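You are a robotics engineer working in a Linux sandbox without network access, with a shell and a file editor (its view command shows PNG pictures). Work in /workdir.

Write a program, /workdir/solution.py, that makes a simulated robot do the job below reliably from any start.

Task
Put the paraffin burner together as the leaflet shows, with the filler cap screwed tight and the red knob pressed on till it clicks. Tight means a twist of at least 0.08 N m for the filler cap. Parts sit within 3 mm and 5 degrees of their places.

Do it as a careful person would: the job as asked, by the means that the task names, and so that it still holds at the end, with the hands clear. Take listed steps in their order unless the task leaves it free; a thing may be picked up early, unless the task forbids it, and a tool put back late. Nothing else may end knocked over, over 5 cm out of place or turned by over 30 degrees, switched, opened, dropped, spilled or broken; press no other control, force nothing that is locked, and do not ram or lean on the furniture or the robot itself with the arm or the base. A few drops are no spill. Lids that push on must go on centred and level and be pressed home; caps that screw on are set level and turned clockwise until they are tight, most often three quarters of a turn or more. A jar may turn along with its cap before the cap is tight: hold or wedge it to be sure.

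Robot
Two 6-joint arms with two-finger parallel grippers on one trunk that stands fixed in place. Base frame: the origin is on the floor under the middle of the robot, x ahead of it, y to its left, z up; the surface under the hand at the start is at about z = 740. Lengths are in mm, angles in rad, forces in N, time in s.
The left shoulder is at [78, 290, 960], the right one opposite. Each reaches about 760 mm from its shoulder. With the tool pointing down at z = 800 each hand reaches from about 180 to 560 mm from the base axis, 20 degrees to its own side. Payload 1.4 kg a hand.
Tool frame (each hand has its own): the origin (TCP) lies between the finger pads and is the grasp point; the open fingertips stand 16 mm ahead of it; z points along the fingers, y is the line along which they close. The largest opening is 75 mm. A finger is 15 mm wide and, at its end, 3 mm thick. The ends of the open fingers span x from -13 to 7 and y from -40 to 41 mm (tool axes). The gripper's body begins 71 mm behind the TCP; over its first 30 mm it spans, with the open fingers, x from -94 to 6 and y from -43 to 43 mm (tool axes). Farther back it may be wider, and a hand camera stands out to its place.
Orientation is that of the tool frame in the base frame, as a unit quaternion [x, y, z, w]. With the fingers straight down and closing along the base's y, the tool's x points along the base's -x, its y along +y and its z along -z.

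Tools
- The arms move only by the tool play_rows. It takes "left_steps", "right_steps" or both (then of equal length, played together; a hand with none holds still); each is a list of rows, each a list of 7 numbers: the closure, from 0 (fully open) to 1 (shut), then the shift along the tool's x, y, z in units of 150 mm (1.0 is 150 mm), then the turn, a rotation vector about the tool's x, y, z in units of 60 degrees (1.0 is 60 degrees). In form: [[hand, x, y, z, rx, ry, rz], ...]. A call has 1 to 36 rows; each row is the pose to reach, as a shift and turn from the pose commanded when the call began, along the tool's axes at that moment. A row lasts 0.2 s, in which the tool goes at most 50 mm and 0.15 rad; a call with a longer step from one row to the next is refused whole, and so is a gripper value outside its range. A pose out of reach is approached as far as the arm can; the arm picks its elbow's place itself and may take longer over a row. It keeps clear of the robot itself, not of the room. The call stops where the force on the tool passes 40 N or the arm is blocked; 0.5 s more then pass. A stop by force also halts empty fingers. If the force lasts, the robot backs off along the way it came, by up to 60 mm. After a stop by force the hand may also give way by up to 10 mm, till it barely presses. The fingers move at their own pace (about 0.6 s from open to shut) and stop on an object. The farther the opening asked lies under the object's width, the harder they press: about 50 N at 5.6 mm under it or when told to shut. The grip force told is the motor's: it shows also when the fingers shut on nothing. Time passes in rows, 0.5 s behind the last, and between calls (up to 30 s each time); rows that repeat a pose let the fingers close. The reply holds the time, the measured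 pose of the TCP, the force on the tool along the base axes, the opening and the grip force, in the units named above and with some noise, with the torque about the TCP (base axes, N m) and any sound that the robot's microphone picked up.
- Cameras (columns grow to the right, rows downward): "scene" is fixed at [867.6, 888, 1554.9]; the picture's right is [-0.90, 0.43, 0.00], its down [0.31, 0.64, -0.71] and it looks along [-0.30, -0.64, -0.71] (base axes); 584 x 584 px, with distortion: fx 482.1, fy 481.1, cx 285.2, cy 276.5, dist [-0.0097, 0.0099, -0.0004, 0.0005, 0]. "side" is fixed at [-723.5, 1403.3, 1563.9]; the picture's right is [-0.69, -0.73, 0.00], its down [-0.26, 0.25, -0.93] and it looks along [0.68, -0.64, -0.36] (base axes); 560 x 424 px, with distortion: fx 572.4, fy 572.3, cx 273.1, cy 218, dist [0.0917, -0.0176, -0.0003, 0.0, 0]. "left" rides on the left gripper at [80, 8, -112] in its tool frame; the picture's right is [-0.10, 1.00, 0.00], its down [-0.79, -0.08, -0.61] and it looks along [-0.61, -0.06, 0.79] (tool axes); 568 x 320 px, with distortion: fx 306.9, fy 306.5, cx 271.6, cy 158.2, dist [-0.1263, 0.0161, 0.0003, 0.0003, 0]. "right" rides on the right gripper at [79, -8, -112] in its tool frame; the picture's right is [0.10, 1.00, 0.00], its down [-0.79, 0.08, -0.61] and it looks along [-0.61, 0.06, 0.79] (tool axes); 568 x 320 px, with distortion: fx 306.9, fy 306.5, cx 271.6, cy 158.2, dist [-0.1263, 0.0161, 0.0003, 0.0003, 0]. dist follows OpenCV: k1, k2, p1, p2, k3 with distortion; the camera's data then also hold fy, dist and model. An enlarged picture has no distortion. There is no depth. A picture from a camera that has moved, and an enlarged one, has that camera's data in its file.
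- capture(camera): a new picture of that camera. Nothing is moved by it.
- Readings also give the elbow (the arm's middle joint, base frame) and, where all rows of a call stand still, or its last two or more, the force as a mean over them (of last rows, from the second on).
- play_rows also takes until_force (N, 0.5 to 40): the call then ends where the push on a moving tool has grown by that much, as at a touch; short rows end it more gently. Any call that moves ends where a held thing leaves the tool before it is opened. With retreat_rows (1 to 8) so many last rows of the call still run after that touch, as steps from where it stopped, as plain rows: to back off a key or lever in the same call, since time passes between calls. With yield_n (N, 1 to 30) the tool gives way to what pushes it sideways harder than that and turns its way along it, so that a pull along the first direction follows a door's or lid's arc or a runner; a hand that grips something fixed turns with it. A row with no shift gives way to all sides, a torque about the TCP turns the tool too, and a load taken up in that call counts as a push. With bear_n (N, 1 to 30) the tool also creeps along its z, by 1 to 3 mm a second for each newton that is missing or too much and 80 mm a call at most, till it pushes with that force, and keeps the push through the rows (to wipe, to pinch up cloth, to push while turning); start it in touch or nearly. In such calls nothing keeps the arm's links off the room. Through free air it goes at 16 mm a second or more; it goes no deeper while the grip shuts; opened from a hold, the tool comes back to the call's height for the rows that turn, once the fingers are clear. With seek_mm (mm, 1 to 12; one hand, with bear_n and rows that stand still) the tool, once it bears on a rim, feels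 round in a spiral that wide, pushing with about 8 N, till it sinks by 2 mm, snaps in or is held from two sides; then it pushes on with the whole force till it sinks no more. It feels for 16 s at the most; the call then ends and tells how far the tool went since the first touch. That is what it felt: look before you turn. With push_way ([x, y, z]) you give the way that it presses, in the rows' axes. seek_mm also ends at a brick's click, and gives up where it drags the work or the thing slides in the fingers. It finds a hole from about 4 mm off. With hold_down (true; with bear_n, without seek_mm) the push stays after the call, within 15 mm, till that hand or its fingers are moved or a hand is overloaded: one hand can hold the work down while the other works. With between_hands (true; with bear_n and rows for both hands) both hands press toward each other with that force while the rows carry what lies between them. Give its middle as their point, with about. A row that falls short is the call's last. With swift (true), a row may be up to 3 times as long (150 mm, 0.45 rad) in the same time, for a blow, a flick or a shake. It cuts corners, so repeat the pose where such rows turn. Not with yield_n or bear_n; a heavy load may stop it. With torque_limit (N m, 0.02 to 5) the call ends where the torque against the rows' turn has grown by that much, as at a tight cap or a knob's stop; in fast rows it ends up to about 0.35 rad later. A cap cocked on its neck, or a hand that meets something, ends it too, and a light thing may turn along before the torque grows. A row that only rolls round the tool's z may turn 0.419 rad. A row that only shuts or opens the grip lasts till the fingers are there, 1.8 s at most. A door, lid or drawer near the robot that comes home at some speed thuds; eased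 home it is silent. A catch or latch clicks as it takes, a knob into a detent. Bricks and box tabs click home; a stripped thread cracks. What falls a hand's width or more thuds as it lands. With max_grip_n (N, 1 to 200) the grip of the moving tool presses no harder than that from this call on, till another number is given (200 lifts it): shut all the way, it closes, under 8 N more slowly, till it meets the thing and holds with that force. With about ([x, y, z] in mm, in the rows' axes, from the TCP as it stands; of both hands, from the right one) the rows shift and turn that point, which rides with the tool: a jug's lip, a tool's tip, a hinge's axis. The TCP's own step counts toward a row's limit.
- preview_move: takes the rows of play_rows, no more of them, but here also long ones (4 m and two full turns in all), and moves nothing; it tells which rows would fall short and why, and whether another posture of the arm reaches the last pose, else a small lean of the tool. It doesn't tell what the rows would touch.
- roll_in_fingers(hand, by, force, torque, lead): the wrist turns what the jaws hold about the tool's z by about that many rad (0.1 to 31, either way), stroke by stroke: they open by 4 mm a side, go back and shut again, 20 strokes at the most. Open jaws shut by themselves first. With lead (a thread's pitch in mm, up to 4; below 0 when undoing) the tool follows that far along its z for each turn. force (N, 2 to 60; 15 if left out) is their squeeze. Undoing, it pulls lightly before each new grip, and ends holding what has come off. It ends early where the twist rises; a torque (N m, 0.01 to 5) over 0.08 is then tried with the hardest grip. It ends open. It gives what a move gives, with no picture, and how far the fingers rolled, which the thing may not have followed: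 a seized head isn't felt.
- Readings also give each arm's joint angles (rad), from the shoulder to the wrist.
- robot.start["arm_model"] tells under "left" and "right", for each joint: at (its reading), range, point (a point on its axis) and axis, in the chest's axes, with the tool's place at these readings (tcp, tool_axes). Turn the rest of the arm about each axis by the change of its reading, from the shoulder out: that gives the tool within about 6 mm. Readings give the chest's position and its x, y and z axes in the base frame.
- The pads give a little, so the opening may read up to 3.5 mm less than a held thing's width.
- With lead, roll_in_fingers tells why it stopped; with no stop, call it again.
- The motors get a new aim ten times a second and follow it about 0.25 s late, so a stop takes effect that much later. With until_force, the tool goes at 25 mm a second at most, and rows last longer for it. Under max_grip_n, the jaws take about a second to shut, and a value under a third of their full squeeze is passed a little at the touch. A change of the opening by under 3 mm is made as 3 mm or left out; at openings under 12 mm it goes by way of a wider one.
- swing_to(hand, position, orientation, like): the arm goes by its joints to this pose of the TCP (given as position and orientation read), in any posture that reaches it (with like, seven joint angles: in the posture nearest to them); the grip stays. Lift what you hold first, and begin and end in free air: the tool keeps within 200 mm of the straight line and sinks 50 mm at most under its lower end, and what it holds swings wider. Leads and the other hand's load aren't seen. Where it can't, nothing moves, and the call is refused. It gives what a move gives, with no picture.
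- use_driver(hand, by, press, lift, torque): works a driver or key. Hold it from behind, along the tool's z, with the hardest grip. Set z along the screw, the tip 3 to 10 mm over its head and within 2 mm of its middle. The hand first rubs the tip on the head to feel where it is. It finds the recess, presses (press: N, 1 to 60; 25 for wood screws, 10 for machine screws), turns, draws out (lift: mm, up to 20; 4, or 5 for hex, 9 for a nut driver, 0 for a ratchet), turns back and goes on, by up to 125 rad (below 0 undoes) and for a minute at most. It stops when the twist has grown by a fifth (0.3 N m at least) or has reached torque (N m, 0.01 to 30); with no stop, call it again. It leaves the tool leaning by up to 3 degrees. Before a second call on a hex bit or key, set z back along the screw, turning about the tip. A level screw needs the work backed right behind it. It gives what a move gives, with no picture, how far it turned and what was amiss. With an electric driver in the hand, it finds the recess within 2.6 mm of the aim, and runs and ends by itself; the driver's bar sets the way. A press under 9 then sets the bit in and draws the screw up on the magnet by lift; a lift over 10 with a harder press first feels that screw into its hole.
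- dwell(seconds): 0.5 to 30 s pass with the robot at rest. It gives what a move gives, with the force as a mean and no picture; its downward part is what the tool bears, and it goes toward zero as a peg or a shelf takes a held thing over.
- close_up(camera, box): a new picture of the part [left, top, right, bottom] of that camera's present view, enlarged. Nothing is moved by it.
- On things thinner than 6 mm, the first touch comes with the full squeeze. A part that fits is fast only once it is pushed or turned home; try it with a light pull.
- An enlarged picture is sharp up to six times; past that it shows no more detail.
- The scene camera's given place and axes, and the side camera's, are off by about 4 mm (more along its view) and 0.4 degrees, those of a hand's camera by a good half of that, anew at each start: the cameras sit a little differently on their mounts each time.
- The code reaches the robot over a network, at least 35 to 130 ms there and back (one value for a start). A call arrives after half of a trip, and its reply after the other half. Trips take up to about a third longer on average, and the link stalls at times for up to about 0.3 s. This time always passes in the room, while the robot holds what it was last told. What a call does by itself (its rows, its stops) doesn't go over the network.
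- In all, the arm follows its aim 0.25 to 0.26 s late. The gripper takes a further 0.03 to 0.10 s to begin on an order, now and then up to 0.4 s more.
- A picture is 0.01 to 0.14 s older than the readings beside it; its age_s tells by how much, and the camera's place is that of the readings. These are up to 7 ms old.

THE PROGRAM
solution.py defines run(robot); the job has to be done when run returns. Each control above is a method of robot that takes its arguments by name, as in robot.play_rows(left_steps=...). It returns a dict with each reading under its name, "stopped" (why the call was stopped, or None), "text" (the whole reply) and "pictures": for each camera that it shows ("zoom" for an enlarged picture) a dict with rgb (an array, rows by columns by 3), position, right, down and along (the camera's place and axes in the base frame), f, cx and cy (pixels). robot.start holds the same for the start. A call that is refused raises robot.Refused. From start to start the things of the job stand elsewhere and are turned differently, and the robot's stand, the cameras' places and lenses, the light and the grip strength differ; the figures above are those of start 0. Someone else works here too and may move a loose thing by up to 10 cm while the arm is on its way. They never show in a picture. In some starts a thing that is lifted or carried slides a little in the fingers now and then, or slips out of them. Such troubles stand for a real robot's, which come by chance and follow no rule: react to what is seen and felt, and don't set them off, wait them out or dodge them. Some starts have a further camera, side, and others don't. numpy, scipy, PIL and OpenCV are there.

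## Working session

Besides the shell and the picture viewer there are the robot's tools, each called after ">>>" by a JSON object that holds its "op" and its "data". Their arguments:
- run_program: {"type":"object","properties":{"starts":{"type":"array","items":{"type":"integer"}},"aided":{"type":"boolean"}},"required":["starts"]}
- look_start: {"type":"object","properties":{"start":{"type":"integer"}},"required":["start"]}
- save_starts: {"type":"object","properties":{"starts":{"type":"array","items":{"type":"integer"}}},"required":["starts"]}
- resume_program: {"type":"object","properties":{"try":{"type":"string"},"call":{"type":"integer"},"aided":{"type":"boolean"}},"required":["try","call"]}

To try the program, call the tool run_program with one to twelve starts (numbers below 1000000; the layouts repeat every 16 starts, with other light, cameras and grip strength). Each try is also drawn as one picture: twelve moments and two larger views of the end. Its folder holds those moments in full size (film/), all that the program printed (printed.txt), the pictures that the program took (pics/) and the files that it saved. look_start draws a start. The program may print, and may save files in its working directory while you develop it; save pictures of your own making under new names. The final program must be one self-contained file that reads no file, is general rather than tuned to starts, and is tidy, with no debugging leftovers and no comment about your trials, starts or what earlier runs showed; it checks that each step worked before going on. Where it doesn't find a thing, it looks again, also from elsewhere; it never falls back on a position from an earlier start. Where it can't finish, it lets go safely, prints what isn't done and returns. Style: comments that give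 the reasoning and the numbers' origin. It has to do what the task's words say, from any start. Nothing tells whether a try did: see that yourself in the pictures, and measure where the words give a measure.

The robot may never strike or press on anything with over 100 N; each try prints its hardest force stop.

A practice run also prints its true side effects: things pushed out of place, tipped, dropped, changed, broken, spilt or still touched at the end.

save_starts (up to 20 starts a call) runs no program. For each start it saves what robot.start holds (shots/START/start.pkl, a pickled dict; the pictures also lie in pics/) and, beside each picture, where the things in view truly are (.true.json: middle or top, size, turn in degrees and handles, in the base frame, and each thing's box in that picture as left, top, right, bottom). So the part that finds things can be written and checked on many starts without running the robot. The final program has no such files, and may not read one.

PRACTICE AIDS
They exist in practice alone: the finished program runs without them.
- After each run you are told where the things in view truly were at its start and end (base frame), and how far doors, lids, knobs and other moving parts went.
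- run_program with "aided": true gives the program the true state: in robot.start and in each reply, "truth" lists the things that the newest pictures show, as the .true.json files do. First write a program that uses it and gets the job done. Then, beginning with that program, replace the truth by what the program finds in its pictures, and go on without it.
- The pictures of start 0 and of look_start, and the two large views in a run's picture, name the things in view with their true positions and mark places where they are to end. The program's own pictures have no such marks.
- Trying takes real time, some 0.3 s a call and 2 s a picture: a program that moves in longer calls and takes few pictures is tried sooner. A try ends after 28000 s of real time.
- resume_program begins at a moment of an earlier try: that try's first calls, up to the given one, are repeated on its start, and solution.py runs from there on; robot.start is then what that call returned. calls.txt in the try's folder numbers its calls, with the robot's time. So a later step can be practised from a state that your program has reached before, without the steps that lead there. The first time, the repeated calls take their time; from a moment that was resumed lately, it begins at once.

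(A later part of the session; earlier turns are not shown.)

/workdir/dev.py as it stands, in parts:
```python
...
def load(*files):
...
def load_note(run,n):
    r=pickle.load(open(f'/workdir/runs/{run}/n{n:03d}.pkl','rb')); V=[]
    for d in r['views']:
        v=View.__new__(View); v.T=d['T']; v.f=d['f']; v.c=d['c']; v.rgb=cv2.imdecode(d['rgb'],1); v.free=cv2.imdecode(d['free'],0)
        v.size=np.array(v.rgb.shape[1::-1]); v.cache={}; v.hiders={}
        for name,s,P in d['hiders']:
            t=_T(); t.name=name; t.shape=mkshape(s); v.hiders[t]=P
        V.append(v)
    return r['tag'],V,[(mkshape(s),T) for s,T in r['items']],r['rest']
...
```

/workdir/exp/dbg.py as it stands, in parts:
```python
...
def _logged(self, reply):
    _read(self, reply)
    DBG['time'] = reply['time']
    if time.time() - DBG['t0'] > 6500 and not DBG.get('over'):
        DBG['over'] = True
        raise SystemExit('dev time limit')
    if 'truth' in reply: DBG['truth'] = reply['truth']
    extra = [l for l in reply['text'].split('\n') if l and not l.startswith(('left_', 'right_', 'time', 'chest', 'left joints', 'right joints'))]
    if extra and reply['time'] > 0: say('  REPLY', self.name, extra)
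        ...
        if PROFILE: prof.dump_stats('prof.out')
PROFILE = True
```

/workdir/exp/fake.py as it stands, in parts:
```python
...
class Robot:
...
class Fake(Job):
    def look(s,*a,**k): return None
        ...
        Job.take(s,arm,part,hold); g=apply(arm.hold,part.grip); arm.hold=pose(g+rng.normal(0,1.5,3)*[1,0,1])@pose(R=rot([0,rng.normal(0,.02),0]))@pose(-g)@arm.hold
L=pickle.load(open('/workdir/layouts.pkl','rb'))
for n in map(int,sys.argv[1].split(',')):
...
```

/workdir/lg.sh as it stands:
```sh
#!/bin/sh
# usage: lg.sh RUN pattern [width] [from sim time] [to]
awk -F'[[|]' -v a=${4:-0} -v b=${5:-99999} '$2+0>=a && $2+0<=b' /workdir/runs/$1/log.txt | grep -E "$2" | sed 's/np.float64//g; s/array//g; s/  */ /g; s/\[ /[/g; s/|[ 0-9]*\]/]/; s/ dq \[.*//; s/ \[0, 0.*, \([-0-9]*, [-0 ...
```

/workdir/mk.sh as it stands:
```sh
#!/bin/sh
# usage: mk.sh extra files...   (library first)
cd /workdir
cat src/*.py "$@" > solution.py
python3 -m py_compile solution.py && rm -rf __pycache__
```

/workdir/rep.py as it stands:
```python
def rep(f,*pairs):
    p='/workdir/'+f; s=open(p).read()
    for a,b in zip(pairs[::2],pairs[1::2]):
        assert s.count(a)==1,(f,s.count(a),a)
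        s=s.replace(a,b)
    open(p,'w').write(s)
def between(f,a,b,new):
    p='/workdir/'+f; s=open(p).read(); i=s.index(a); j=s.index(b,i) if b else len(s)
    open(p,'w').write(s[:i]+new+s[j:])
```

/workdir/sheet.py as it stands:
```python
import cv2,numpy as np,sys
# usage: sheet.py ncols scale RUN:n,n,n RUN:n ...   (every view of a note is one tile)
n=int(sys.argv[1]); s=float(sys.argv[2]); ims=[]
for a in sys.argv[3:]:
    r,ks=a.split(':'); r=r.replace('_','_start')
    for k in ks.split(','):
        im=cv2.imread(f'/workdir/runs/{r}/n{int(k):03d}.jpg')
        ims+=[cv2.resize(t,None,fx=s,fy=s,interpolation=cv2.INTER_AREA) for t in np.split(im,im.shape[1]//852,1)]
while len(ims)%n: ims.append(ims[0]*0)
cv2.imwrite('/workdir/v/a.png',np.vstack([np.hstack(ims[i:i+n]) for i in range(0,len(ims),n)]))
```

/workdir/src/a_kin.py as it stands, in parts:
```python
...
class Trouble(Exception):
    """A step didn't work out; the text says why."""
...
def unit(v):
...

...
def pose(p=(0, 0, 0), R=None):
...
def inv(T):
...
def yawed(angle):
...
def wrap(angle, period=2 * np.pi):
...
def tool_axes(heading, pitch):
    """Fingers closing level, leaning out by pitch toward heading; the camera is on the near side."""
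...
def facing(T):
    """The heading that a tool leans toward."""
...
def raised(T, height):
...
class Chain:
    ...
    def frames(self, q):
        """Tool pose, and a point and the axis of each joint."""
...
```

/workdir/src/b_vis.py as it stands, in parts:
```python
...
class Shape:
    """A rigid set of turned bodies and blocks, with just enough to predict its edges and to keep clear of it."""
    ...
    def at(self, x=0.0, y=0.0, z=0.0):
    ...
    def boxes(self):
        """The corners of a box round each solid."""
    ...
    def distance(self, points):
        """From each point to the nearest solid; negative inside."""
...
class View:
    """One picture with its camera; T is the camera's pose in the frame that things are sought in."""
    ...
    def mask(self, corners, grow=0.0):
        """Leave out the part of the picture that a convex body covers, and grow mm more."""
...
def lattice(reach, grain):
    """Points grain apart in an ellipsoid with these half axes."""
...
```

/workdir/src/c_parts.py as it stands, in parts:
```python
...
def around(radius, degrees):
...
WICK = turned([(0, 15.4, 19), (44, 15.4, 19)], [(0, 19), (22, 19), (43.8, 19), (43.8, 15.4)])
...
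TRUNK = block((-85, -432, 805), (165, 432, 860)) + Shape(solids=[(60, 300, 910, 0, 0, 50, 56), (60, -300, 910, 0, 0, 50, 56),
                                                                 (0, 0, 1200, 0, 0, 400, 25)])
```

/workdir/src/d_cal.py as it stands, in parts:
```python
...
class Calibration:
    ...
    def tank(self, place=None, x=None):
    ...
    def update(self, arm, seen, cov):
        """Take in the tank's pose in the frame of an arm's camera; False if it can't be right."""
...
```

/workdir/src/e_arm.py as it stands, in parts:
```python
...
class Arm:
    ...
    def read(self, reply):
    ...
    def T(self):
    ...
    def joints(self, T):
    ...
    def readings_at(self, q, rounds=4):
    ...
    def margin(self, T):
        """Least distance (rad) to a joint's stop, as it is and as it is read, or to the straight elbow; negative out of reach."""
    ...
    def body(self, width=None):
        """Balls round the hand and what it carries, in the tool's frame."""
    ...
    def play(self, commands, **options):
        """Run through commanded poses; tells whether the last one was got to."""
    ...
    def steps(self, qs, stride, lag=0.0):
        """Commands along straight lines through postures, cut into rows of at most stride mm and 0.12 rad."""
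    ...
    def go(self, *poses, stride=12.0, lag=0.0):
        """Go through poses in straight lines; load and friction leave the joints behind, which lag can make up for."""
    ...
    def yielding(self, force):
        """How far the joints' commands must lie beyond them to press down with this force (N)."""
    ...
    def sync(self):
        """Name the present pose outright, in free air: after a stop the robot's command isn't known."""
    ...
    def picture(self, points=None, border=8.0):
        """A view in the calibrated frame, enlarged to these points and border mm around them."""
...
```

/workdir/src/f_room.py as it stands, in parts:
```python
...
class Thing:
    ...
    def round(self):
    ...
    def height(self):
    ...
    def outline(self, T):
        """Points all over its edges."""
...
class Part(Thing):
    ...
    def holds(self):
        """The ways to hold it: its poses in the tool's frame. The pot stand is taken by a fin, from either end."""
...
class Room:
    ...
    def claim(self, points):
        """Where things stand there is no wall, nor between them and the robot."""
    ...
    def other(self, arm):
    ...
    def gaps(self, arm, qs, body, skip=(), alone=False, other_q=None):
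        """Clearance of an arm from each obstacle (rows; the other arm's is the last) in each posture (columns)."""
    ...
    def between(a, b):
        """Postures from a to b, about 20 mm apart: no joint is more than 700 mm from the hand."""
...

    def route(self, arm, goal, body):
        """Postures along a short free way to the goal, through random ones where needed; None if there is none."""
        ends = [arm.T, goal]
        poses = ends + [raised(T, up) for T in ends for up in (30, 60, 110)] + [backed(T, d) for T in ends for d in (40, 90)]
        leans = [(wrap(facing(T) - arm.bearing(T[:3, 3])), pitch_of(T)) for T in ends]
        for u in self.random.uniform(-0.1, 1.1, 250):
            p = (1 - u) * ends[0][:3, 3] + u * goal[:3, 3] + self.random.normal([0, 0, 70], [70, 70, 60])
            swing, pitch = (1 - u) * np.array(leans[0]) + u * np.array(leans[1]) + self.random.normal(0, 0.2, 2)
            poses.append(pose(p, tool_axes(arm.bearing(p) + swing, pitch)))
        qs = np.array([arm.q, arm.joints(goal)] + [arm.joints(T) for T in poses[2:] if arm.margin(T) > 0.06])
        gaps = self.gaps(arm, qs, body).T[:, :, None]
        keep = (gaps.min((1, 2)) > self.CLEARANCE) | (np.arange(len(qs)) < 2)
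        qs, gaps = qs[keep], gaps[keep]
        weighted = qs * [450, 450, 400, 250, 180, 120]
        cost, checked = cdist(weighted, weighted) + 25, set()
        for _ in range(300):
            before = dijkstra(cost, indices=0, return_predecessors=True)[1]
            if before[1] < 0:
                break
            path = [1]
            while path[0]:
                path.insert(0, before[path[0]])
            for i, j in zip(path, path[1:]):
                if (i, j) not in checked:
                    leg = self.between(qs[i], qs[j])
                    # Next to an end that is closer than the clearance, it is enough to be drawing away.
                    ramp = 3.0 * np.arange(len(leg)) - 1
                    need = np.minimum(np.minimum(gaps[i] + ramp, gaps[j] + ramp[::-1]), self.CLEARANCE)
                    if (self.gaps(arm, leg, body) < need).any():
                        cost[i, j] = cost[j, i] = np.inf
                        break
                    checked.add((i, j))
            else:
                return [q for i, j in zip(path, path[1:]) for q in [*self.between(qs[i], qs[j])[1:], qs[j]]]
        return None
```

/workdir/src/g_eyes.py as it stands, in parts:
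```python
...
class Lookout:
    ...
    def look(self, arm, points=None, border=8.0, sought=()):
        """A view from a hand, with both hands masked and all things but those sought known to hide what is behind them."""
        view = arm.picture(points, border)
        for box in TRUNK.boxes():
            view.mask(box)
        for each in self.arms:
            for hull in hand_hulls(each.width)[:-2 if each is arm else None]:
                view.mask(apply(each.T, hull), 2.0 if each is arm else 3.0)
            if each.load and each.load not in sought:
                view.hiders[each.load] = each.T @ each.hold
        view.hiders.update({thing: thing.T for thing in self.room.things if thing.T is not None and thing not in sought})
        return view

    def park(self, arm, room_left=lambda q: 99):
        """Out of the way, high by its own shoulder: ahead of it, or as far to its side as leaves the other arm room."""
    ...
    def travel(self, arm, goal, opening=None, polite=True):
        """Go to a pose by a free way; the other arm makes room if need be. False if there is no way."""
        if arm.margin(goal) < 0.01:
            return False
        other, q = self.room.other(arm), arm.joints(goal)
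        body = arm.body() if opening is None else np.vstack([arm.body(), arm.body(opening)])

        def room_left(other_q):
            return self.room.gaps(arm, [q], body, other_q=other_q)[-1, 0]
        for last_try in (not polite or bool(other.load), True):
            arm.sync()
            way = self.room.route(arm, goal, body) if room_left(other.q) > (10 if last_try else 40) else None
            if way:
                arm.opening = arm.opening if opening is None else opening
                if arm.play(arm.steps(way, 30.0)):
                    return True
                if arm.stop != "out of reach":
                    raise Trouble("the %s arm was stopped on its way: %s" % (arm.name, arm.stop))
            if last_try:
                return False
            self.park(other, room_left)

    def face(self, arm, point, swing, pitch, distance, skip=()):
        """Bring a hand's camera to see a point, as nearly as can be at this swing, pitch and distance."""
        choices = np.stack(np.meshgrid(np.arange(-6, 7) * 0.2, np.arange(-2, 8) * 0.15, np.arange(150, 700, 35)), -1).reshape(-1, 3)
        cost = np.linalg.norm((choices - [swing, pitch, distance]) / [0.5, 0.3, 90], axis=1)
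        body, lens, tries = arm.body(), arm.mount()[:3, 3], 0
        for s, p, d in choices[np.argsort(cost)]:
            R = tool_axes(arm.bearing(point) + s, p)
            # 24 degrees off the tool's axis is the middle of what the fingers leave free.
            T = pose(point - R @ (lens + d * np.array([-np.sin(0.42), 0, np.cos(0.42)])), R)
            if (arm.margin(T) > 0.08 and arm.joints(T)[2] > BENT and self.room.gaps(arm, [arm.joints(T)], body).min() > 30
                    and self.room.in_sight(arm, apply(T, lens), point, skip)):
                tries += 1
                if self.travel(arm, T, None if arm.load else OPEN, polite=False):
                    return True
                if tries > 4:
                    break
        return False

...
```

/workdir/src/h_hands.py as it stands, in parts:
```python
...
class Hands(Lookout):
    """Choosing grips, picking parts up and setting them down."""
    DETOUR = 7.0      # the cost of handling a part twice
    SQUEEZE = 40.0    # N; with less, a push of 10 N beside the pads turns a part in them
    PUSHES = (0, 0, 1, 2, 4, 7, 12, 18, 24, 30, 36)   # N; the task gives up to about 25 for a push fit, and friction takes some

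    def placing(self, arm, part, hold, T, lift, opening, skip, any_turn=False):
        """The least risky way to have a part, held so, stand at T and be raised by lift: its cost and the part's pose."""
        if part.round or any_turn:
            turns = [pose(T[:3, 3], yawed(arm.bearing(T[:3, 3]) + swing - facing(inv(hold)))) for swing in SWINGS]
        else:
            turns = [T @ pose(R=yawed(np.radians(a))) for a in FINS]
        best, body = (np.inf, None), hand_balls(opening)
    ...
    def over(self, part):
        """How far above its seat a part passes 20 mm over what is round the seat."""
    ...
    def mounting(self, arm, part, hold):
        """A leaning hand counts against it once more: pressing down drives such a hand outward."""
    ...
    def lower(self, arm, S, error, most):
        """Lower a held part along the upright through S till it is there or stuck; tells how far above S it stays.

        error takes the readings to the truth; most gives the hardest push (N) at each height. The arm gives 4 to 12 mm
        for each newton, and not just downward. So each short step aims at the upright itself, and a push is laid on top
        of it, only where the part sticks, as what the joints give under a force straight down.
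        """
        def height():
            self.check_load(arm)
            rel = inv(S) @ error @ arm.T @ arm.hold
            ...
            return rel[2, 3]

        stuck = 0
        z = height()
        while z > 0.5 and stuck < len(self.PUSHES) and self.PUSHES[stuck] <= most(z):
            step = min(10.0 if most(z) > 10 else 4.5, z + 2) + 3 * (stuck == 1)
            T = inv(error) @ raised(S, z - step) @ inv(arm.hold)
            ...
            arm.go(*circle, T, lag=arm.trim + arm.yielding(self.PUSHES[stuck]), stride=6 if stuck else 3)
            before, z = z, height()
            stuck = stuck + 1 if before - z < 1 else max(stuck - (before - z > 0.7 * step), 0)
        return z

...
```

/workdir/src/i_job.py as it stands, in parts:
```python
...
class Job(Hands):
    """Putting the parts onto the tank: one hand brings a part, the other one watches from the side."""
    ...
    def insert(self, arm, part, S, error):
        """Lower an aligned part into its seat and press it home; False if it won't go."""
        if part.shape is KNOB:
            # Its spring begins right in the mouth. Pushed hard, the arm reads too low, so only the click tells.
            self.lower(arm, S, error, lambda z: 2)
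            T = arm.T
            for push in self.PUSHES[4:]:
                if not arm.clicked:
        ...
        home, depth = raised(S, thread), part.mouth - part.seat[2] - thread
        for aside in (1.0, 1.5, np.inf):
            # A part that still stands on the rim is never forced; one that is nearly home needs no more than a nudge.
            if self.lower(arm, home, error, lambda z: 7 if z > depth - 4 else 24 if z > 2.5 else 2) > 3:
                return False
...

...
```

>>> {"op": "run_program", "data": {"starts": [67,68,74,76], "aided": true}}

```text
start 67: the program ran to its end; ended at 1937 s after 727 calls; force stops 0; side effects: none; picture: runs/020_start67/film.png
truly, at the start (base frame, mm): paraffin burner tank middle [303.0, 526.0, 791.0], turned 34.0 degrees; burner wick middle [594.0, 398.0, 762.0], turned 129.0 degrees; burner collar middle [196.0, 275.0, 758.0], turned -118.0 degrees; narrow flame tube middle [752.0, 389.0, 773.0], turned 50.0 degrees; wide flame tube middle [7.0, 533.0, 780.0], turned -4.0 degrees; burner jacket middle [477.0, 395.0, 780.0], turned 11.0 degrees; flame spreader middle [395.0, 37.0, 754.0], turned -87.0 degrees; burner leg middle [549.0, 200.0, 819.0], turned -51.0 degrees; burner leg middle [581.0, 162.0, 819.0], turned -51.0 degrees; burner leg middle [613.0, 123.0, 819.0], turned -51.0 degrees; pot stand middle [102.0, 791.0, 753.0], turned 10.0 degrees; filler cap middle [87.0, 459.0, 749.0], turned -98.0 degrees; wick knob middle [243.0, 380.0, 749.0], turned 20.0 degrees; leg holder middle [581.0, 162.0, 756.0], turned -51.0 degrees; burner leaflet middle [540.0, 669.0, 873.0], turned -41.0 degrees
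truly, at the end (base frame, mm): paraffin burner tank middle [303.0, 526.0, 791.0], turned 34.0 degrees; burner wick middle [304.0, 526.0, 817.0], turned 147.0 degrees; burner collar middle [338.0, 252.0, 758.0], turned -130.0 degrees; narrow flame tube middle [752.0, 389.0, 773.0], turned 50.0 degrees; wide flame tube middle [7.0, 533.0, 780.0], turned -4.0 degrees; burner jacket middle [477.0, 395.0, 780.0], turned 11.0 degrees; flame spreader middle [395.0, 37.0, 754.0], turned -87.0 degrees; burner leg middle [262.0, 588.0, 864.0], turned 20.0 degrees; burner leg middle [581.0, 162.0, 819.0], turned -51.0 degrees; burner leg middle [612.0, 123.0, 819.0], turned -51.0 degrees; pot stand middle [102.0, 791.0, 753.0], turned 10.0 degrees; filler cap middle [87.0, 459.0, 749.0], turned -98.0 degrees; wick knob middle [243.0, 380.0, 749.0], turned 20.0 degrees; leg holder middle [581.0, 162.0, 756.0], turned -51.0 degrees

start 68: the program ran to its end; ended at 2127 s after 900 calls; force stops 0; side effects: none; picture: runs/020_start68/film.png
truly, at the start (base frame, mm): paraffin burner tank middle [454.0, 192.0, 791.0], turned 94.0 degrees; burner wick middle [277.0, 138.0, 762.0], turned -116.0 degrees; burner collar middle [656.0, 152.0, 758.0], turned -77.0 degrees; narrow flame tube middle [463.0, 42.0, 773.0], turned 163.0 degrees; wide flame tube middle [598.0, 242.0, 780.0], turned -106.0 degrees; burner jacket middle [646.0, -56.0, 780.0], turned -71.0 degrees; flame spreader middle [306.0, -86.0, 754.0], turned 123.0 degrees; burner leg middle [567.0, -169.0, 819.0], turned -123.0 degrees; burner leg middle [540.0, -211.0, 819.0], turned -123.0 degrees; burner leg middle [513.0, -253.0, 819.0], turned -123.0 degrees; pot stand middle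 [477.0, 500.0, 753.0], turned 77.0 degrees; filler cap middle [316.0, 231.0, 749.0], turned -26.0 degrees; wick knob middle [403.0, 358.0, 749.0], turned 175.0 degrees; leg holder middle [540.0, -211.0, 756.0], turned -123.0 degrees
truly, at the end (base frame, mm): paraffin burner tank middle [454.0, 192.0, 791.0], turned 94.0 degrees; burner wick middle [454.0, 193.0, 817.0], turned -90.0 degrees; burner collar middle [454.0, 193.0, 813.0], turned 158.0 degrees; narrow flame tube middle [463.0, 42.0, 773.0], turned 163.0 degrees; wide flame tube middle [598.0, 242.0, 780.0], turned -106.0 degrees; burner jacket middle [646.0, -56.0, 780.0], turned -71.0 degrees; flame spreader middle [306.0, -86.0, 754.0], turned 123.0 degrees; burner leg middle [567.0, -169.0, 819.0], turned -123.0 degrees; burner leg middle [539.0, -211.0, 819.0], turned -123.0 degrees; burner leg middle [380.0, 187.0, 864.0], turned -68.0 degrees; pot stand middle [477.0, 500.0, 753.0], turned 77.0 degrees; filler cap middle [316.0, 231.0, 749.0], turned -26.0 degrees; wick knob middle [403.0, 358.0, 749.0], turned 175.0 degrees; leg holder middle [539.0, -211.0, 756.0], turned -123.0 degrees

start 74: the program ran to its end; ended at 1660 s after 719 calls; force stops 0; side effects: none; picture: runs/020_start74/film.png
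truly, at the start (base frame, mm): paraffin burner tank middle [495.0, 324.0, 791.0], turned -98.0 degrees; burner wick middle [397.0, 161.0, 762.0], turned 64.0 degrees; burner collar middle [330.0, 45.0, 758.0], turned -58.0 degrees; narrow flame tube middle [515.0, 86.0, 773.0], turned -37.0 degrees; wide flame tube middle [327.0, 256.0, 780.0], turned 134.0 degrees; burner jacket middle [669.0, -141.0, 780.0], turned 135.0 degrees; flame spreader middle [631.0, -268.0, 754.0], turned 67.0 degrees; burner leg middle [461.0, -112.0, 819.0], turned -61.0 degrees; burner leg middle [485.0, -156.0, 819.0], turned -61.0 degrees; burner leg middle [509.0, -200.0, 819.0], turned -61.0 degrees; pot stand middle [354.0, 586.0, 753.0], turned -154.0 degrees; filler cap middle [547.0, 164.0, 749.0], turned 2.0 degrees; wick knob middle [519.0, 490.0, 749.0], turned -134.0 degrees; leg holder middle [485.0, -156.0, 756.0], turned -61.0 degrees
truly, at the end (base frame, mm): paraffin burner tank middle [418.0, 369.0, 791.0], turned -98.0 degrees; burner wick middle [418.0, 368.0, 817.0], turned 142.0 degrees; burner collar middle [417.0, 369.0, 813.0], turned -15.0 degrees; narrow flame tube middle [515.0, 86.0, 773.0], turned -37.0 degrees; wide flame tube middle [327.0, 256.0, 780.0], turned 134.0 degrees; burner jacket middle [669.0, -141.0, 780.0], turned 135.0 degrees; flame spreader middle [631.0, -268.0, 754.0], turned 67.0 degrees; burner leg middle [492.0, 358.0, 864.0], turned -6.0 degrees; burner leg middle [485.0, -155.0, 819.0], turned -61.0 degrees; burner leg middle [509.0, -199.0, 819.0], turned -61.0 degrees; pot stand middle [354.0, 586.0, 753.0], turned -154.0 degrees; filler cap middle [547.0, 164.0, 749.0], turned 2.0 degrees; wick knob middle [519.0,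 490.0, 749.0], turned -134.0 degrees; leg holder middle [485.0, -155.0, 756.0], turned -61.0 degrees

start 76: the program ran to its end; ended at 2596 s after 1059 calls; force stops 0; side effects: none; picture: runs/020_start76/film.png
truly, at the start (base frame, mm): paraffin burner tank middle [551.0, 160.0, 791.0], turned -88.0 degrees; burner wick middle [549.0, -336.0, 762.0], turned 97.0 degrees; burner collar middle [490.0, -66.0, 758.0], turned 60.0 degrees; narrow flame tube middle [577.0, -223.0, 773.0], turned 113.0 degrees; wide flame tube middle [687.0, 358.0, 780.0], turned -87.0 degrees; burner jacket middle [615.0, -78.0, 780.0], turned 51.0 degrees; flame spreader middle [460.0, 25.0, 754.0], turned 156.0 degrees; burner leg middle [452.0, -171.0, 819.0], turned -64.0 degrees; burner leg middle [474.0, -216.0, 819.0], turned -64.0 degrees; burner leg middle [496.0, -261.0, 819.0], turned -64.0 degrees; pot stand middle [563.0, 612.0, 753.0], turned 158.0 degrees; filler cap middle [431.0, 416.0, 749.0], turned 40.0 degrees; wick knob middle [377.0, 183.0, 749.0], turned -173.0 degrees; leg holder middle [474.0, -216.0, 756.0], turned -64.0 degrees
truly, at the end (base frame, mm): paraffin burner tank middle [550.0, 159.0, 791.0], turned -88.0 degrees; burner wick middle [550.0, 159.0, 817.0], turned 132.0 degrees; burner collar middle [549.0, 159.0, 813.0], turned 86.0 degrees; narrow flame tube middle [577.0, -223.0, 773.0], turned 113.0 degrees; wide flame tube middle [687.0, 358.0, 780.0], turned -87.0 degrees; burner jacket middle [615.0, -78.0, 780.0], turned 51.0 degrees; flame spreader middle [460.0, 25.0, 754.0], turned 156.0 degrees; burner leg middle [624.0, 162.0, 864.0], turned -24.0 degrees; burner leg middle [473.0, -215.0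, 819.0], turned -64.0 degrees; burner leg middle [495.0, -260.0, 819.0], turned -64.0 degrees; pot stand middle [563.0, 612.0, 753.0], turned 158.0 degrees; filler cap middle [431.0, 416.0, 749.0], turned 40.0 degrees; wick knob middle [377.0, 183.0, 749.0], turned -173.0 degrees; leg holder middle [473.0, -215.0, 756.0], turned -64.0 degrees
```

```bash
cd /workdir; cat runs/020_*/log.txt | grep RESULT | sed 's/.*RESULT //' | awk '{k=$1" b="$3; r[k,$2]=r[k,$2]" "($4?$5:"X"); K[k]=1} END{for(k in K) print k, " A:"r[k,"A"]," B:"r[k,"B"]," C:"r[k,"C"]," D:"r[k,"D"]}' | sort; for s in 67 68 74 76; do echo == $s; ./lg.sh 020_start$s "TROUBLE|after|plan |hidden|no tank|set down|END" 200; done
```

```text
collar b=2.0  A: 0 0 0 1 1 2  B: 3 0 0 0 1 3  C: 0 0 0 0 4 0  D: 0 0 0 0 1 9
collar b=3.0  A: 4 0 1  B: 2 0 9  C: 0 5 2  D: 0 0 7
collar b=4.0  A: 1 X 3  B: 4 7 1  C: 0 9 8  D: 0 X 4
leg b=2.0  A: 0 0 0 0 1 1  B: 0 0 0 1 1 3  C: 0 4 0 1 4 1  D: 0 7 0 0 1 6
leg b=3.0  A: 0 0 X  B: 6 0 1  C: 0 3 1  D: 0 1 5
leg b=4.0  A: X X 0  B: 3 X 0  C: 0 4 1  D: 0 5 3
wick b=2.0  A: 0 X 0 0 1 0 1 1  B: 0 0 0 1 0 0 1 1  C: 0 3 0 6 0 0 4 1  D: 0 1 0 X 0 0 4 5
wick b=3.0  A: 3 4 0 1  B: 0 3 1 1  C: 0 8 0 2  D: 9 X X 1
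wick b=4.0  A: X X 2 2  B: 3 3 4 3  C: 3 1 3 5  D: 7 X 5 7
== 67
[473] plan leg 1.25 left 20.0 direct takes 0.84 mounts 0.11 direct 1.25
[1016] #48 after leg 0.87 133 [0.17 -0.31 -0.18] [-0.03 -0.03] 0.7 485 [0.34 0.27 -0.09] 0.57 562 [2.89 0.12 2.51]
[1016] plan wick 2.45 left 20.0 direct takes 1.19 mounts 0.88 direct 2.45
[1651] #69 after wick 0.52 325 [0.32 -0.56 0. ] [0.05 0.06] 0.69 571 [0.26 0.06 0.08] 0.58 554 [0.42 -0.19 1.71]
[1651] plan collar 7.23 left -25.0 direct takes 3.6 mounts 1.7 direct 7.23
[1740] TROUBLE there is no way to bring the collar to its place
[1783] TROUBLE there is no way to bring the collar to its place
[1825] TROUBLE there is no way to bring the collar to its place
[1873] TROUBLE there is no way to bring the collar to its place
[1873] set down at [320. 250.] 21.96 23.69
[1937] END rss 309
== 68
[308] plan leg 2.77 right 36.0 direct takes 1.17 mounts 0.11 direct 2.77
[915] #42 after leg 0.53 290 [-0.08 0.13 -0.47] [-0.17 -0.07] 0.57 684 [-0.52 0.24 -0.12] 0.6 717 [1.1 -0.74 -0.02]
[915] plan wick 1.9 left 0.0 direct takes 0.88 mounts 0.95 direct 1.9
[1619] #62 after wick 0.56 321 [-0.19 -0.03 -0.11] [-0.03 -0.48] 0.58 490 [0.14 -0.06 0.82] 0.66 585 [-0.63 1.09 -0.48]
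[1619] plan collar 12.57 left 52.0 direct takes 5.69 mounts 1.61 direct 12.57
[2108] #83 after collar 0.55 567 [0.14 -0.04 -0.1 ] [0.36 0.18] 0.57 725 [-0.09 0.5 0.57] 0.58 654 [-0.69 1.17 0.68]
[2127] END rss 292
== 74
[312] plan leg 2.55 left 36.0 direct takes 0.86 mounts 1.04 direct 2.55
[394] #28 no tank 0.0 0 [0. 0. 0.]
[394] #29 no tank 0.07 502 [-5.76 -2.43 -7.42]
[400] #31 no tank 0.09 374 [-9.55 2.19 -6.56]
[402] TROUBLE the tank isn't where it was
[420] #34 no tank 0.0 0 [0.01 -0.06 0.01]
[434] #37 no tank 0.0 -4 [0. 0. 0.]
[469] #40 no tank 0.79 -108 [-0.86 2.75 -0.67]
[487] #44 after leg 0.78 290 [0.11 0.58 -0.45] [-0.01 0.01] 0.71 -1045 [0.12 1.06 0.36] 0.68 494 [-1.63 1.62 2.3 ]
[487] plan wick 2.5 left 0.0 direct takes 0.87 mounts 1.63 direct 2.5
[1017] #65 after wick 0.58 328 [0.56 0.04 0.01] [-0.16 0.22] 0.71 498 [-0.26 0.21 0.17] 0.61 588 [0.76 -0.64 0.65]
[1017] plan collar 6.35 left 20.0 direct takes 2.84 mounts 2.85 direct 6.35
[1641] #86 after collar 0.53 578 [-0.25 -0.47 -0.19] [-0.07 -0.17] 0.63 680 [-0.28 1.24 0.57] 0.56 727 [-1.4 1.24 1.36]
[1660] END rss 304
== 76
[290] plan leg 3.35 left 44.0 direct takes 0.86 mounts 2.23 direct 3.35
[366] #29 no tank 0.0 0 [0. 0. 0.]
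[394] #32 no tank 0.0 0 [0. -0. 0.]
[406] #35 no tank 0.0 0 [0. -0. 0.]
[452] #38 no tank 0.0 0 [0. 0. 0.]
[484] #41 no tank 0.0 0 [0. -0. 0.]
[581] #44 no tank 0.0 0 [0. 0. 0.]
[609] #47 no tank 0.0 0 [0. 0. 0.]
[791] #50 no tank 0.0 0 [0. 0. 0.]
[819] #53 no tank 0.0 0 [0. 0. 0.]
[843] #56 no tank 0.0 0 [0. 0. 0.]
[922] #59 no tank 0.0 0 [0. 0. 0.]
[947] #62 no tank 0.0 0 [0. 0. 0.]
[964] #65 no tank 0.0 0 [0. 0. 0.]
[994] #68 no tank 0.81 -21 [0.23 -0.55 0.36]
[1012] #72 after leg 0.76 290 [0.4 0.21 -0.79] [0.08 0.01] 0.7 -1089 [-0.26 -0.75 0.07] 0.67 478 [1.24 -0.91 -0.35]
[1012] plan wick 8.73 right 52.0 direct takes 1.77 mounts 1.71 direct 8.73
[1670] #93 after wick 0.61 322 [0.23 0.18 -0.06] [0. 0.01] 0.74 469 [-2.37 -1.62 -0.63] 0.7 548 [-2.29 0.46 0.46]
[1670] plan collar 6.45 left 28.0 direct takes 3.3 mounts 2.88 direct 6.45
[2580] #125 after collar 0.54 570 [-0.43 0.05 -0.22] [-0.22 -0.02] 0.63 680 [-1.23 -0.8 0.34] 0.59 715 [-2.38 0.07 -0.26]
[2596] END rss 299
```

```bash
cd /workdir && tail -qn1 runs/020_*/log.txt; ./lg.sh 020_start67 "." 180 1651 1940; tail -30 runs/020_start67/calls.txt | cut -c1-150 | head -12; ls runs/020_start67 | grep -v "^n"
```

```text
[ 1937|3714  335] END rss 309
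[ 2127|4162  268] END rss 292
[ 1660|3390  247] END rss 304
[ 2596|5224  295] END rss 299
[1651] #68 cal 0.56 698
[1651] tank [288.07 525.09 739.95] 1.12 [0, 0] 34.42
[1651] #69 after wick 0.52 325 [0.32 -0.56 0. ] [0.05 0.06] 0.69 571 [0.26 0.06 0.08] 0.58 554 [0.42 -0.19 1.71]
[1651] TRUTH ((([0.44, -0.9 , 0. ]), 0), 'tank', ([303., 526.]), 64)
[1651] plan collar 7.23 left -25.0 direct takes 3.6 mounts 1.7 direct 7.23
[1680] #70 see collar 0.66 203 1.17 [-1.91 -1.49 1.59] 20
[1686] #71 see collar 0.73 224 1.34 [-0.53 1.01 -0.19] 10
[1686] grasp miss [9.02 -2.06 -55.36 0.51 -0.41 -0.48]
[1690] settle [1.91 -1.32 -0.68] lag [-4.42 -6.41 8.07 -0.71 2.15 -4.66]
[1693] settle [0.31 -0.01 0.46] lag [-4.55 -5.3 9.57 -3.43 1.83 -5.11]
[1693] #72 see collar 0.64 158 5.0 [-0.2 0.14 0.6 ] 5
[1693] grasp miss [-0.5 -0.02 -0.14 0.12 0.09 0.01]
[1695] width 58.6 40.0 [-0.52 -0.07 -0.12 -0.03 0.12 -0.02]
[1710] #73 cal 0.17 470
[1710] #74 spot tank 0.1 578
[1710] #75 spot tank 0.12 501
[1724] #76 cal 0.43 798
[1724] tank [288.17 525.01 739.93] 1.12 [0, 0] 37.98
[1740] TROUBLE there is no way to bring the collar to its place
[1753] #77 cal 0.17 479
[1753] #78 spot tank 0.07 639
[1753] #79 spot tank 0.14 479
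[1766] #80 cal 0.43 799
[1766] tank [288.17 525.04 739.94] 1.12 [0, 0] 40.05
[1783] TROUBLE there is no way to bring the collar to its place
[1797] #81 cal 0.2 486
[1797] #82 spot tank 0.16 497
[1797] #83 spot tank 0.1 558
[1810] #84 cal 0.44 794
[1810] tank [288.11 525.01 739.95] 1.12 [0, 0] 41.4
[1825] TROUBLE there is no way to bring the collar to its place
[1845] #85 cal 0.18 475
[1845] #86 spot tank 0.11 564
[1845] #87 spot tank 0.11 525
[1857] #88 cal 0.44 795
[1857] tank [288.22 525.04 739.96] 1.12 [0, 0] 43.2
[1873] TROUBLE there is no way to bring the collar to its place
[1873] set down at [320. 250.] 21.96 23.69
[1900] #89 load collar 0.63 521 0.64 [-0.14 0.74 0.45 0.05 0.89 0.13]
[1904] settle [-1.67 1.94 -0.73] lag [1.3 -8.64 7.09 9.76 -0.8 0.06]
[1907] settle [0.36 -1. 0.47] lag [-1.17 -7.03 7.76 9.47 -0.04 -3.07]
[1910] settle [-0.56 0.28 0.37] lag [2.11 -9.2 9.1 5.3 1.8 -0.21]
[1910] at [-0.61 0.17 12.37] tilt [0.23 0.15] push 0 F [-0.5 0.4 -0.6]
[1912] at [-0.49 -0.3 9.26] tilt [0.17 0.15] push 0 F [-0.5 -0.5 -0.5]
[1912] at [1.4 0.09 7.33] tilt [-0.29 0.04] push 0 F [2.1 -0.8 -1.3]
[1914] at [1.34 -0.58 5.91] tilt [-0.34 0.14] push 0 F [0.3 -0.3 0.5]
[1914] at [1.37 -1.24 5.81] tilt [-0.34 0.12] push 0 F [-1.3 0.3 1.3]
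[1915] at [1.54 -0. 5.51] tilt [-0.34 0.03] push 0 F [0.1 0.6 1.7]
[1937] END rss 309
698 1825.0 s play_rows
699 1843.0 s play_rows
700 1845.2 s play_rows
701 1845.3 s close_up
702 1845.9 s capture
703 1846.8 s close_up
704 1849.1 s close_up
705 1857.3 s play_rows
706 1857.4 s close_up
707 1867.8 s play_rows
708 1872.6 s play_rows
709 1889.0 s play_rows
calls.txt
film
film.png
log.txt
pics
printed.txt
sightings.pkl
solution.py
```

View /workdir/runs/020_start67/film.png

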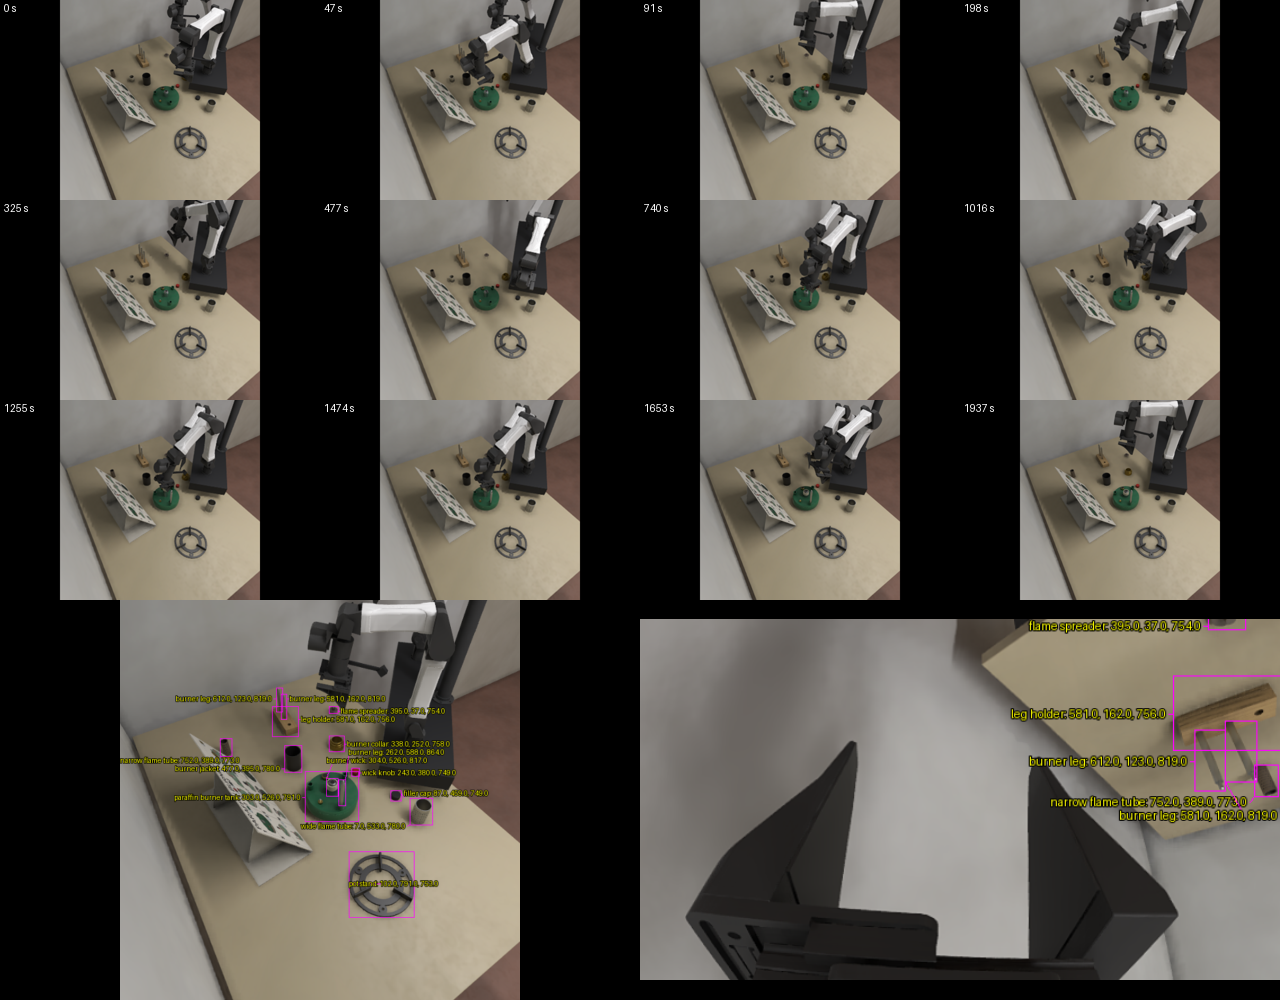

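```bash
cd /workdir && python3 sheet.py 2 1 020_67:73,76 && cat > /tmp/rt.py <<'EOF'
import sys
sys.argv=['x','']
s=open('/workdir/exp/fake.py').read(); exec(s[:s.index("L=pickle.load")]); VERB=True
def restore(run,n,layout):
    job=Fake(Robot(layout)); S=pickle.load(open(f'/workdir/runs/{run}/sightings.pkl','rb'))
    A={a.name:a for a in job.arms}
    for name,q,seat,seen,cov in S:
        A[name].readings=q; A[name].seat=seat; job.calibration.update(A[name],seen,cov)
    r=pickle.load(open(f'/workdir/runs/{run}/n{n:03d}.pkl','rb')); v=r['views'][0]
    job.tank.T=job.calibration.tank(); job.room.claim(job.tank.outline(job.tank.T)); A[v['arm']].readings=v['q']
    left=list(job.room.things)
    for name,sh,P in v['hiders']:
        t=[t for t in left if t.name==name][0]; left.remove(t); t.T=P; job.room.claim(t.outline(P))
    return job
if __name__=='__main__':
    job=restore('020_start67',76,3); L,R=job.arms; part=job.parts[3]
    job.tank.shape=Shape(**pickle.load(open('/workdir/runs/020_start67/n069.pkl','rb'))['items'][0][0])+WICK.at(0,0,55)
    hold=part.holds()[0]; L.load,L.hold=part,hold; L.readings=L.readings_at(L.joints(part.T@inv(hold))); part.T=None
    R.readings=R.joints(pose(R.chain.base+yawed(-.5)@[235,0,65],tool_axes(-.5,.15)))
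    cost,S=job.mounting(L,part,hold); goal=raised(S,job.over(part))@inv(hold); print(cost,goal[:3,3],L.margin(goal),L.margin(L.T),L.q,L.joints(goal))
    names=['fence','floor','trunk']+[t.name for t in job.room.things if t.T is not None]+['own','other']
    for tag,q in (('from',L.q),('to',L.joints(goal))):
        g=job.room.gaps(L,[q],L.body())[:,0]; print('   ',tag,[(n,round(x)) for n,x in zip(names,g) if x<45])
    for k in range(4): t=time.time(); w=job.room.route(L,goal,L.body()); print(w and len(w),time.time()-t)
EOF
OMP_NUM_THREADS=1 python3 /tmp/rt.py
```

```text
3.620264605223946 [292.5 523.9 885.5] 0.23107929440050468 0.6654590314814857 [0.1 0.4 2.4 0.7 1.5 0.1] [-0.5  0.6  1.5  1.3  1.9 -0.7]
    from [('floor', 22), ('trunk', 5), ('tank', 41), ('own', 34)]
    to [('tank', 25), ('leaflet', 40)]
None 1.6651320457458496
None 1.4151909351348877
None 1.3798556327819824
41 0.7042415142059326
```

View /workdir/v/a.png

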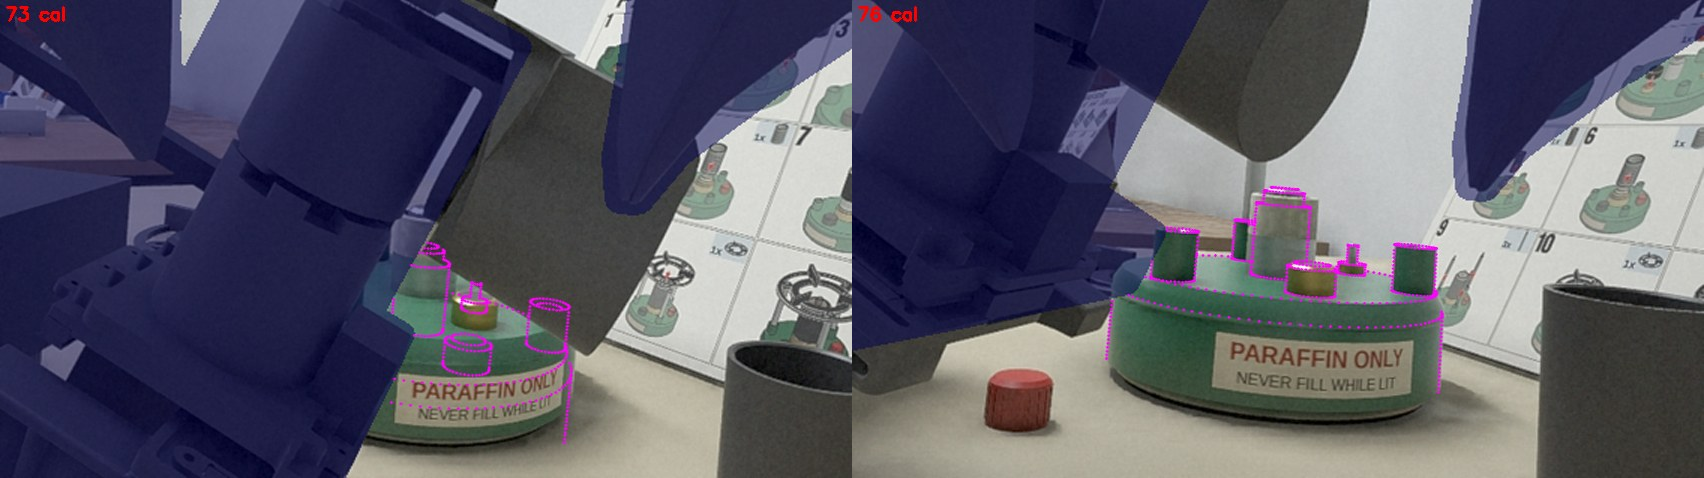

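```bash
cd /workdir && cat > /tmp/ed.py <<'EOF'
import sys; sys.path.insert(0,'/workdir')
from rep import *
rep('src/f_room.py','def route(self, arm, goal, body):','def route(self, arm, goal, body, clearance):',
'''        leans = [(wrap(facing(T)''','''        poses += [pose(shift) @ T for T in ends for shift in self.random.normal([0, 0, 35], [45, 45, 30], (25, 3))]
        leans = [(wrap(facing(T)''',
'keep = (gaps.min((1, 2)) > self.CLEARANCE)','keep = (gaps.min((1, 2)) > clearance)',
'ramp = 3.0 * np.arange(len(leg)) - 1','ramp = clearance / 7 * np.arange(len(leg)) - 1',
'gaps[j] + ramp[::-1]), self.CLEARANCE)','gaps[j] + ramp[::-1]), clearance)')
between('src/g_eyes.py','        for last_try in (not polite','    def face(self','''        # The last try goes at half the speed, and so can pass things at half the distance.
        for apart, pace in ((40, 1.0), (10, 1.0), (10, 0.5)) if polite else ((10, 1.0),):
            arm.sync()
            way = self.room.route(arm, goal, body, pace * self.room.CLEARANCE) if room_left(other.q) > apart else None
            if way:
                arm.opening = arm.opening if opening is None else opening
                if arm.play(arm.steps(way, 30 * pace)):
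                    return True
                if arm.stop != "out of reach":
                    raise Trouble("the %s arm was stopped on its way: %s" % (arm.name, arm.stop))
            if apart > 10 and not other.load:
                self.park(other, room_left)
        return False

''')
rep('src/g_eyes.py','''        view = arm.picture(points, border)
        for box in TRUNK.boxes():
            view.mask(box)
''','''        view, other = arm.picture(points, border), self.room.other(arm)
        joints, ball = other.chain.frames(other.q)[1], 40 * unit(lattice(1.8, 1) + 1e-6)
        for corners in [*TRUNK.boxes()] + [np.vstack([a + ball, b + ball]) for a, b in zip(joints[1:4], joints[2:5])]:
            view.mask(corners)
''')
rep('src/h_hands.py','PUSHES = (0, 0, 1, 2, 4, 7, 12, 18, 24, 30, 36)   #','PUSHES = (0, 0, 0.5, 1, 2, 4, 7, 12, 18, 24, 30, 36)   #')
between('src/h_hands.py','            step = min(10.0 if most(z)','            before, z = z, height()','''            # Led round in a spiral, the joints and the rim stop sticking, and the part finds its way in from 4 mm off.
            # On a rim the step has to be short for that, or it would drive the foot outward.
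            step = 0.5 if stuck > 1 and most(z) < 10 else min(10.0 if most(z) > 10 else 4.5, z + 2) + 3 * (stuck == 1)
            T = inv(error) @ raised(S, z - step) @ inv(arm.hold)
            radii = np.interp(range(32), [0, 20, 32], [1.5, min(stuck + 2, 8), 0]) if stuck > 1 else []
            arm.go(*[pose([*around(r, 45 * k), 0]) @ T for k, r in enumerate(radii)], T,
                   lag=arm.trim + arm.yielding(self.PUSHES[stuck]), stride=8 if stuck else 3)
''')
rep('src/h_hands.py','max(stuck - (before - z > 0.7 * step), 0)','max(stuck - (before - z > 0.7 * step), 0) * (step > 0.5)')
rep('src/i_job.py','self.lower(arm, S, error, lambda z: 2)','self.lower(arm, S, error, lambda z: 1)','self.PUSHES[4:]','self.PUSHES[5:]',
'for aside in (1.0, 1.5, np.inf):','for aside, nearly in ((1.0, 2.5), (1.5, 1.5), (np.inf, 1.0)):','24 if z > 2.5 else 2) > 3','24 if z > nearly else 1) > 3')
EOF
python3 /tmp/ed.py && sed -i 's/job.room.route(L,goal,L.body())/job.room.route(L,goal,L.body(),22 if k<8 else 11)/; s/for k in range(4): t=/for k in range(12): t=/' /tmp/rt.py && OMP_NUM_THREADS=1 python3 /tmp/rt.py | cut -c1-8 | tr '\n' ' '; sed -n '/def lower/,/return z$/p' src/h_hands.py
```

```text
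3.620264     from     to [ None 2.0 None 2.1 None 2.2 None 2.4 None 1.5 None 1.7 None 1.5 None 1.7 39 0.557 40 1.161 41 1.018 46 1.440     def lower(self, arm, S, error, most):
        """Lower a held part along the upright through S till it is there or stuck; tells how far above S it stays.

        error takes the readings to the truth; most gives the hardest push (N) at each height. The arm gives 4 to 12 mm
        for each newton, and not just downward. So each short step aims at the upright itself, and a push is laid on top
        of it, only where the part sticks, as what the joints give under a force straight down.
        """
        def height():
            self.check_load(arm)
            rel = inv(S) @ error @ arm.T @ arm.hold
            say('    at', rel[:3, 3], 'tilt', np.degrees(rel[:2, 2]), 'push', self.PUSHES[stuck], 'F', arm.force, 'dq', arm.lag * 1000, 'w', arm.width)
            return rel[2, 3]

        stuck = 0
        z = height()
        while z > 0.5 and stuck < len(self.PUSHES) and self.PUSHES[stuck] <= most(z):
            # Led round in a spiral, the joints and the rim stop sticking, and the part finds its way in from 4 mm off.
            # On a rim the step has to be short for that, or it would drive the foot outward.
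            step = 0.5 if stuck > 1 and most(z) < 10 else min(10.0 if most(z) > 10 else 4.5, z + 2) + 3 * (stuck == 1)
            T = inv(error) @ raised(S, z - step) @ inv(arm.hold)
            radii = np.interp(range(32), [0, 20, 32], [1.5, min(stuck + 2, 8), 0]) if stuck > 1 else []
            arm.go(*[pose([*around(r, 45 * k), 0]) @ T for k, r in enumerate(radii)], T,
                   lag=arm.trim + arm.yielding(self.PUSHES[stuck]), stride=8 if stuck else 3)
            before, z = z, height()
            stuck = stuck + 1 if before - z < 1 else max(stuck - (before - z > 0.7 * step), 0) * (step > 0.5)
        return z
```

```bash
cd /workdir && cat > /tmp/ed.py <<'EOF'
import sys; sys.path.insert(0,'/workdir')
from rep import *
rep('src/f_room.py','''        poses += [pose(shift) @ T for T in ends for shift in self.random.normal([0, 0, 35], [45, 45, 30], (25, 3))]
''','')
rep('src/h_hands.py','''            before, z = z, height()
            stuck = stuck + 1 if before - z < 1 else max(stuck - (before - z > 0.7 * step), 0) * (step > 0.5)
''','''            z = height()
            stuck = stuck + 1 if lowest - z < 1 else max(stuck - (lowest - z > 0.7 * step), 0)
            lowest = min(lowest, z)
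''','''        z = height()
        while''','''        z = lowest = height()
        while''')
EOF
python3 /tmp/ed.py && OMP_NUM_THREADS=1 python3 /tmp/rt.py | cut -c1-8 | tr '\n' ' '; sed -i 's/> 6500 and/> 14000 and/; s/^PROFILE = True/PROFILE = False/' exp/dbg.py; ./mk.sh exp/dbg.py
cat > /tmp/mk.py <<'EOF'
import sys
exec(open('/tmp/rt.py').read().split("if __name__")[0])
job=restore('020_start67',73,3); L,R=job.arms; part=job.parts[3]
hold=part.holds()[0]; L.readings=L.readings_at(L.joints(part.T@inv(hold)))
d=pickle.load(open('/workdir/runs/020_start67/n073.pkl','rb'))['views'][0]
def pic(*a):
    v=View.__new__(View); v.T=d['T']; v.f=d['f']; v.c=d['c']; v.rgb=cv2.imdecode(d['rgb'],1); v.size=np.array(v.rgb.shape[1::-1]); v.cache={}; v.hiders={}; v.free=np.ones(v.rgb.shape[:2],np.uint8); return v
R.picture=pic; t=time.time(); v=Job.look(job,R); print(time.time()-t)
im=v.rgb[::-1,::-1,::-1].copy(); m=v.free[::-1,::-1]==0; im[m]=im[m]*.8+[60,0,0]; cv2.imwrite('/workdir/v/a.png',im)
EOF
OMP_NUM_THREADS=1 python3 /tmp/mk.py
```

```text
3.620264     from     to [ None 1.6 None 1.3 None 1.3 41 0.645 None 1.4 None 1.5 None 2.0 None 1.8 42 1.323 None 2.3 40 0.922 74 1.864 0.01747870445251465
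```

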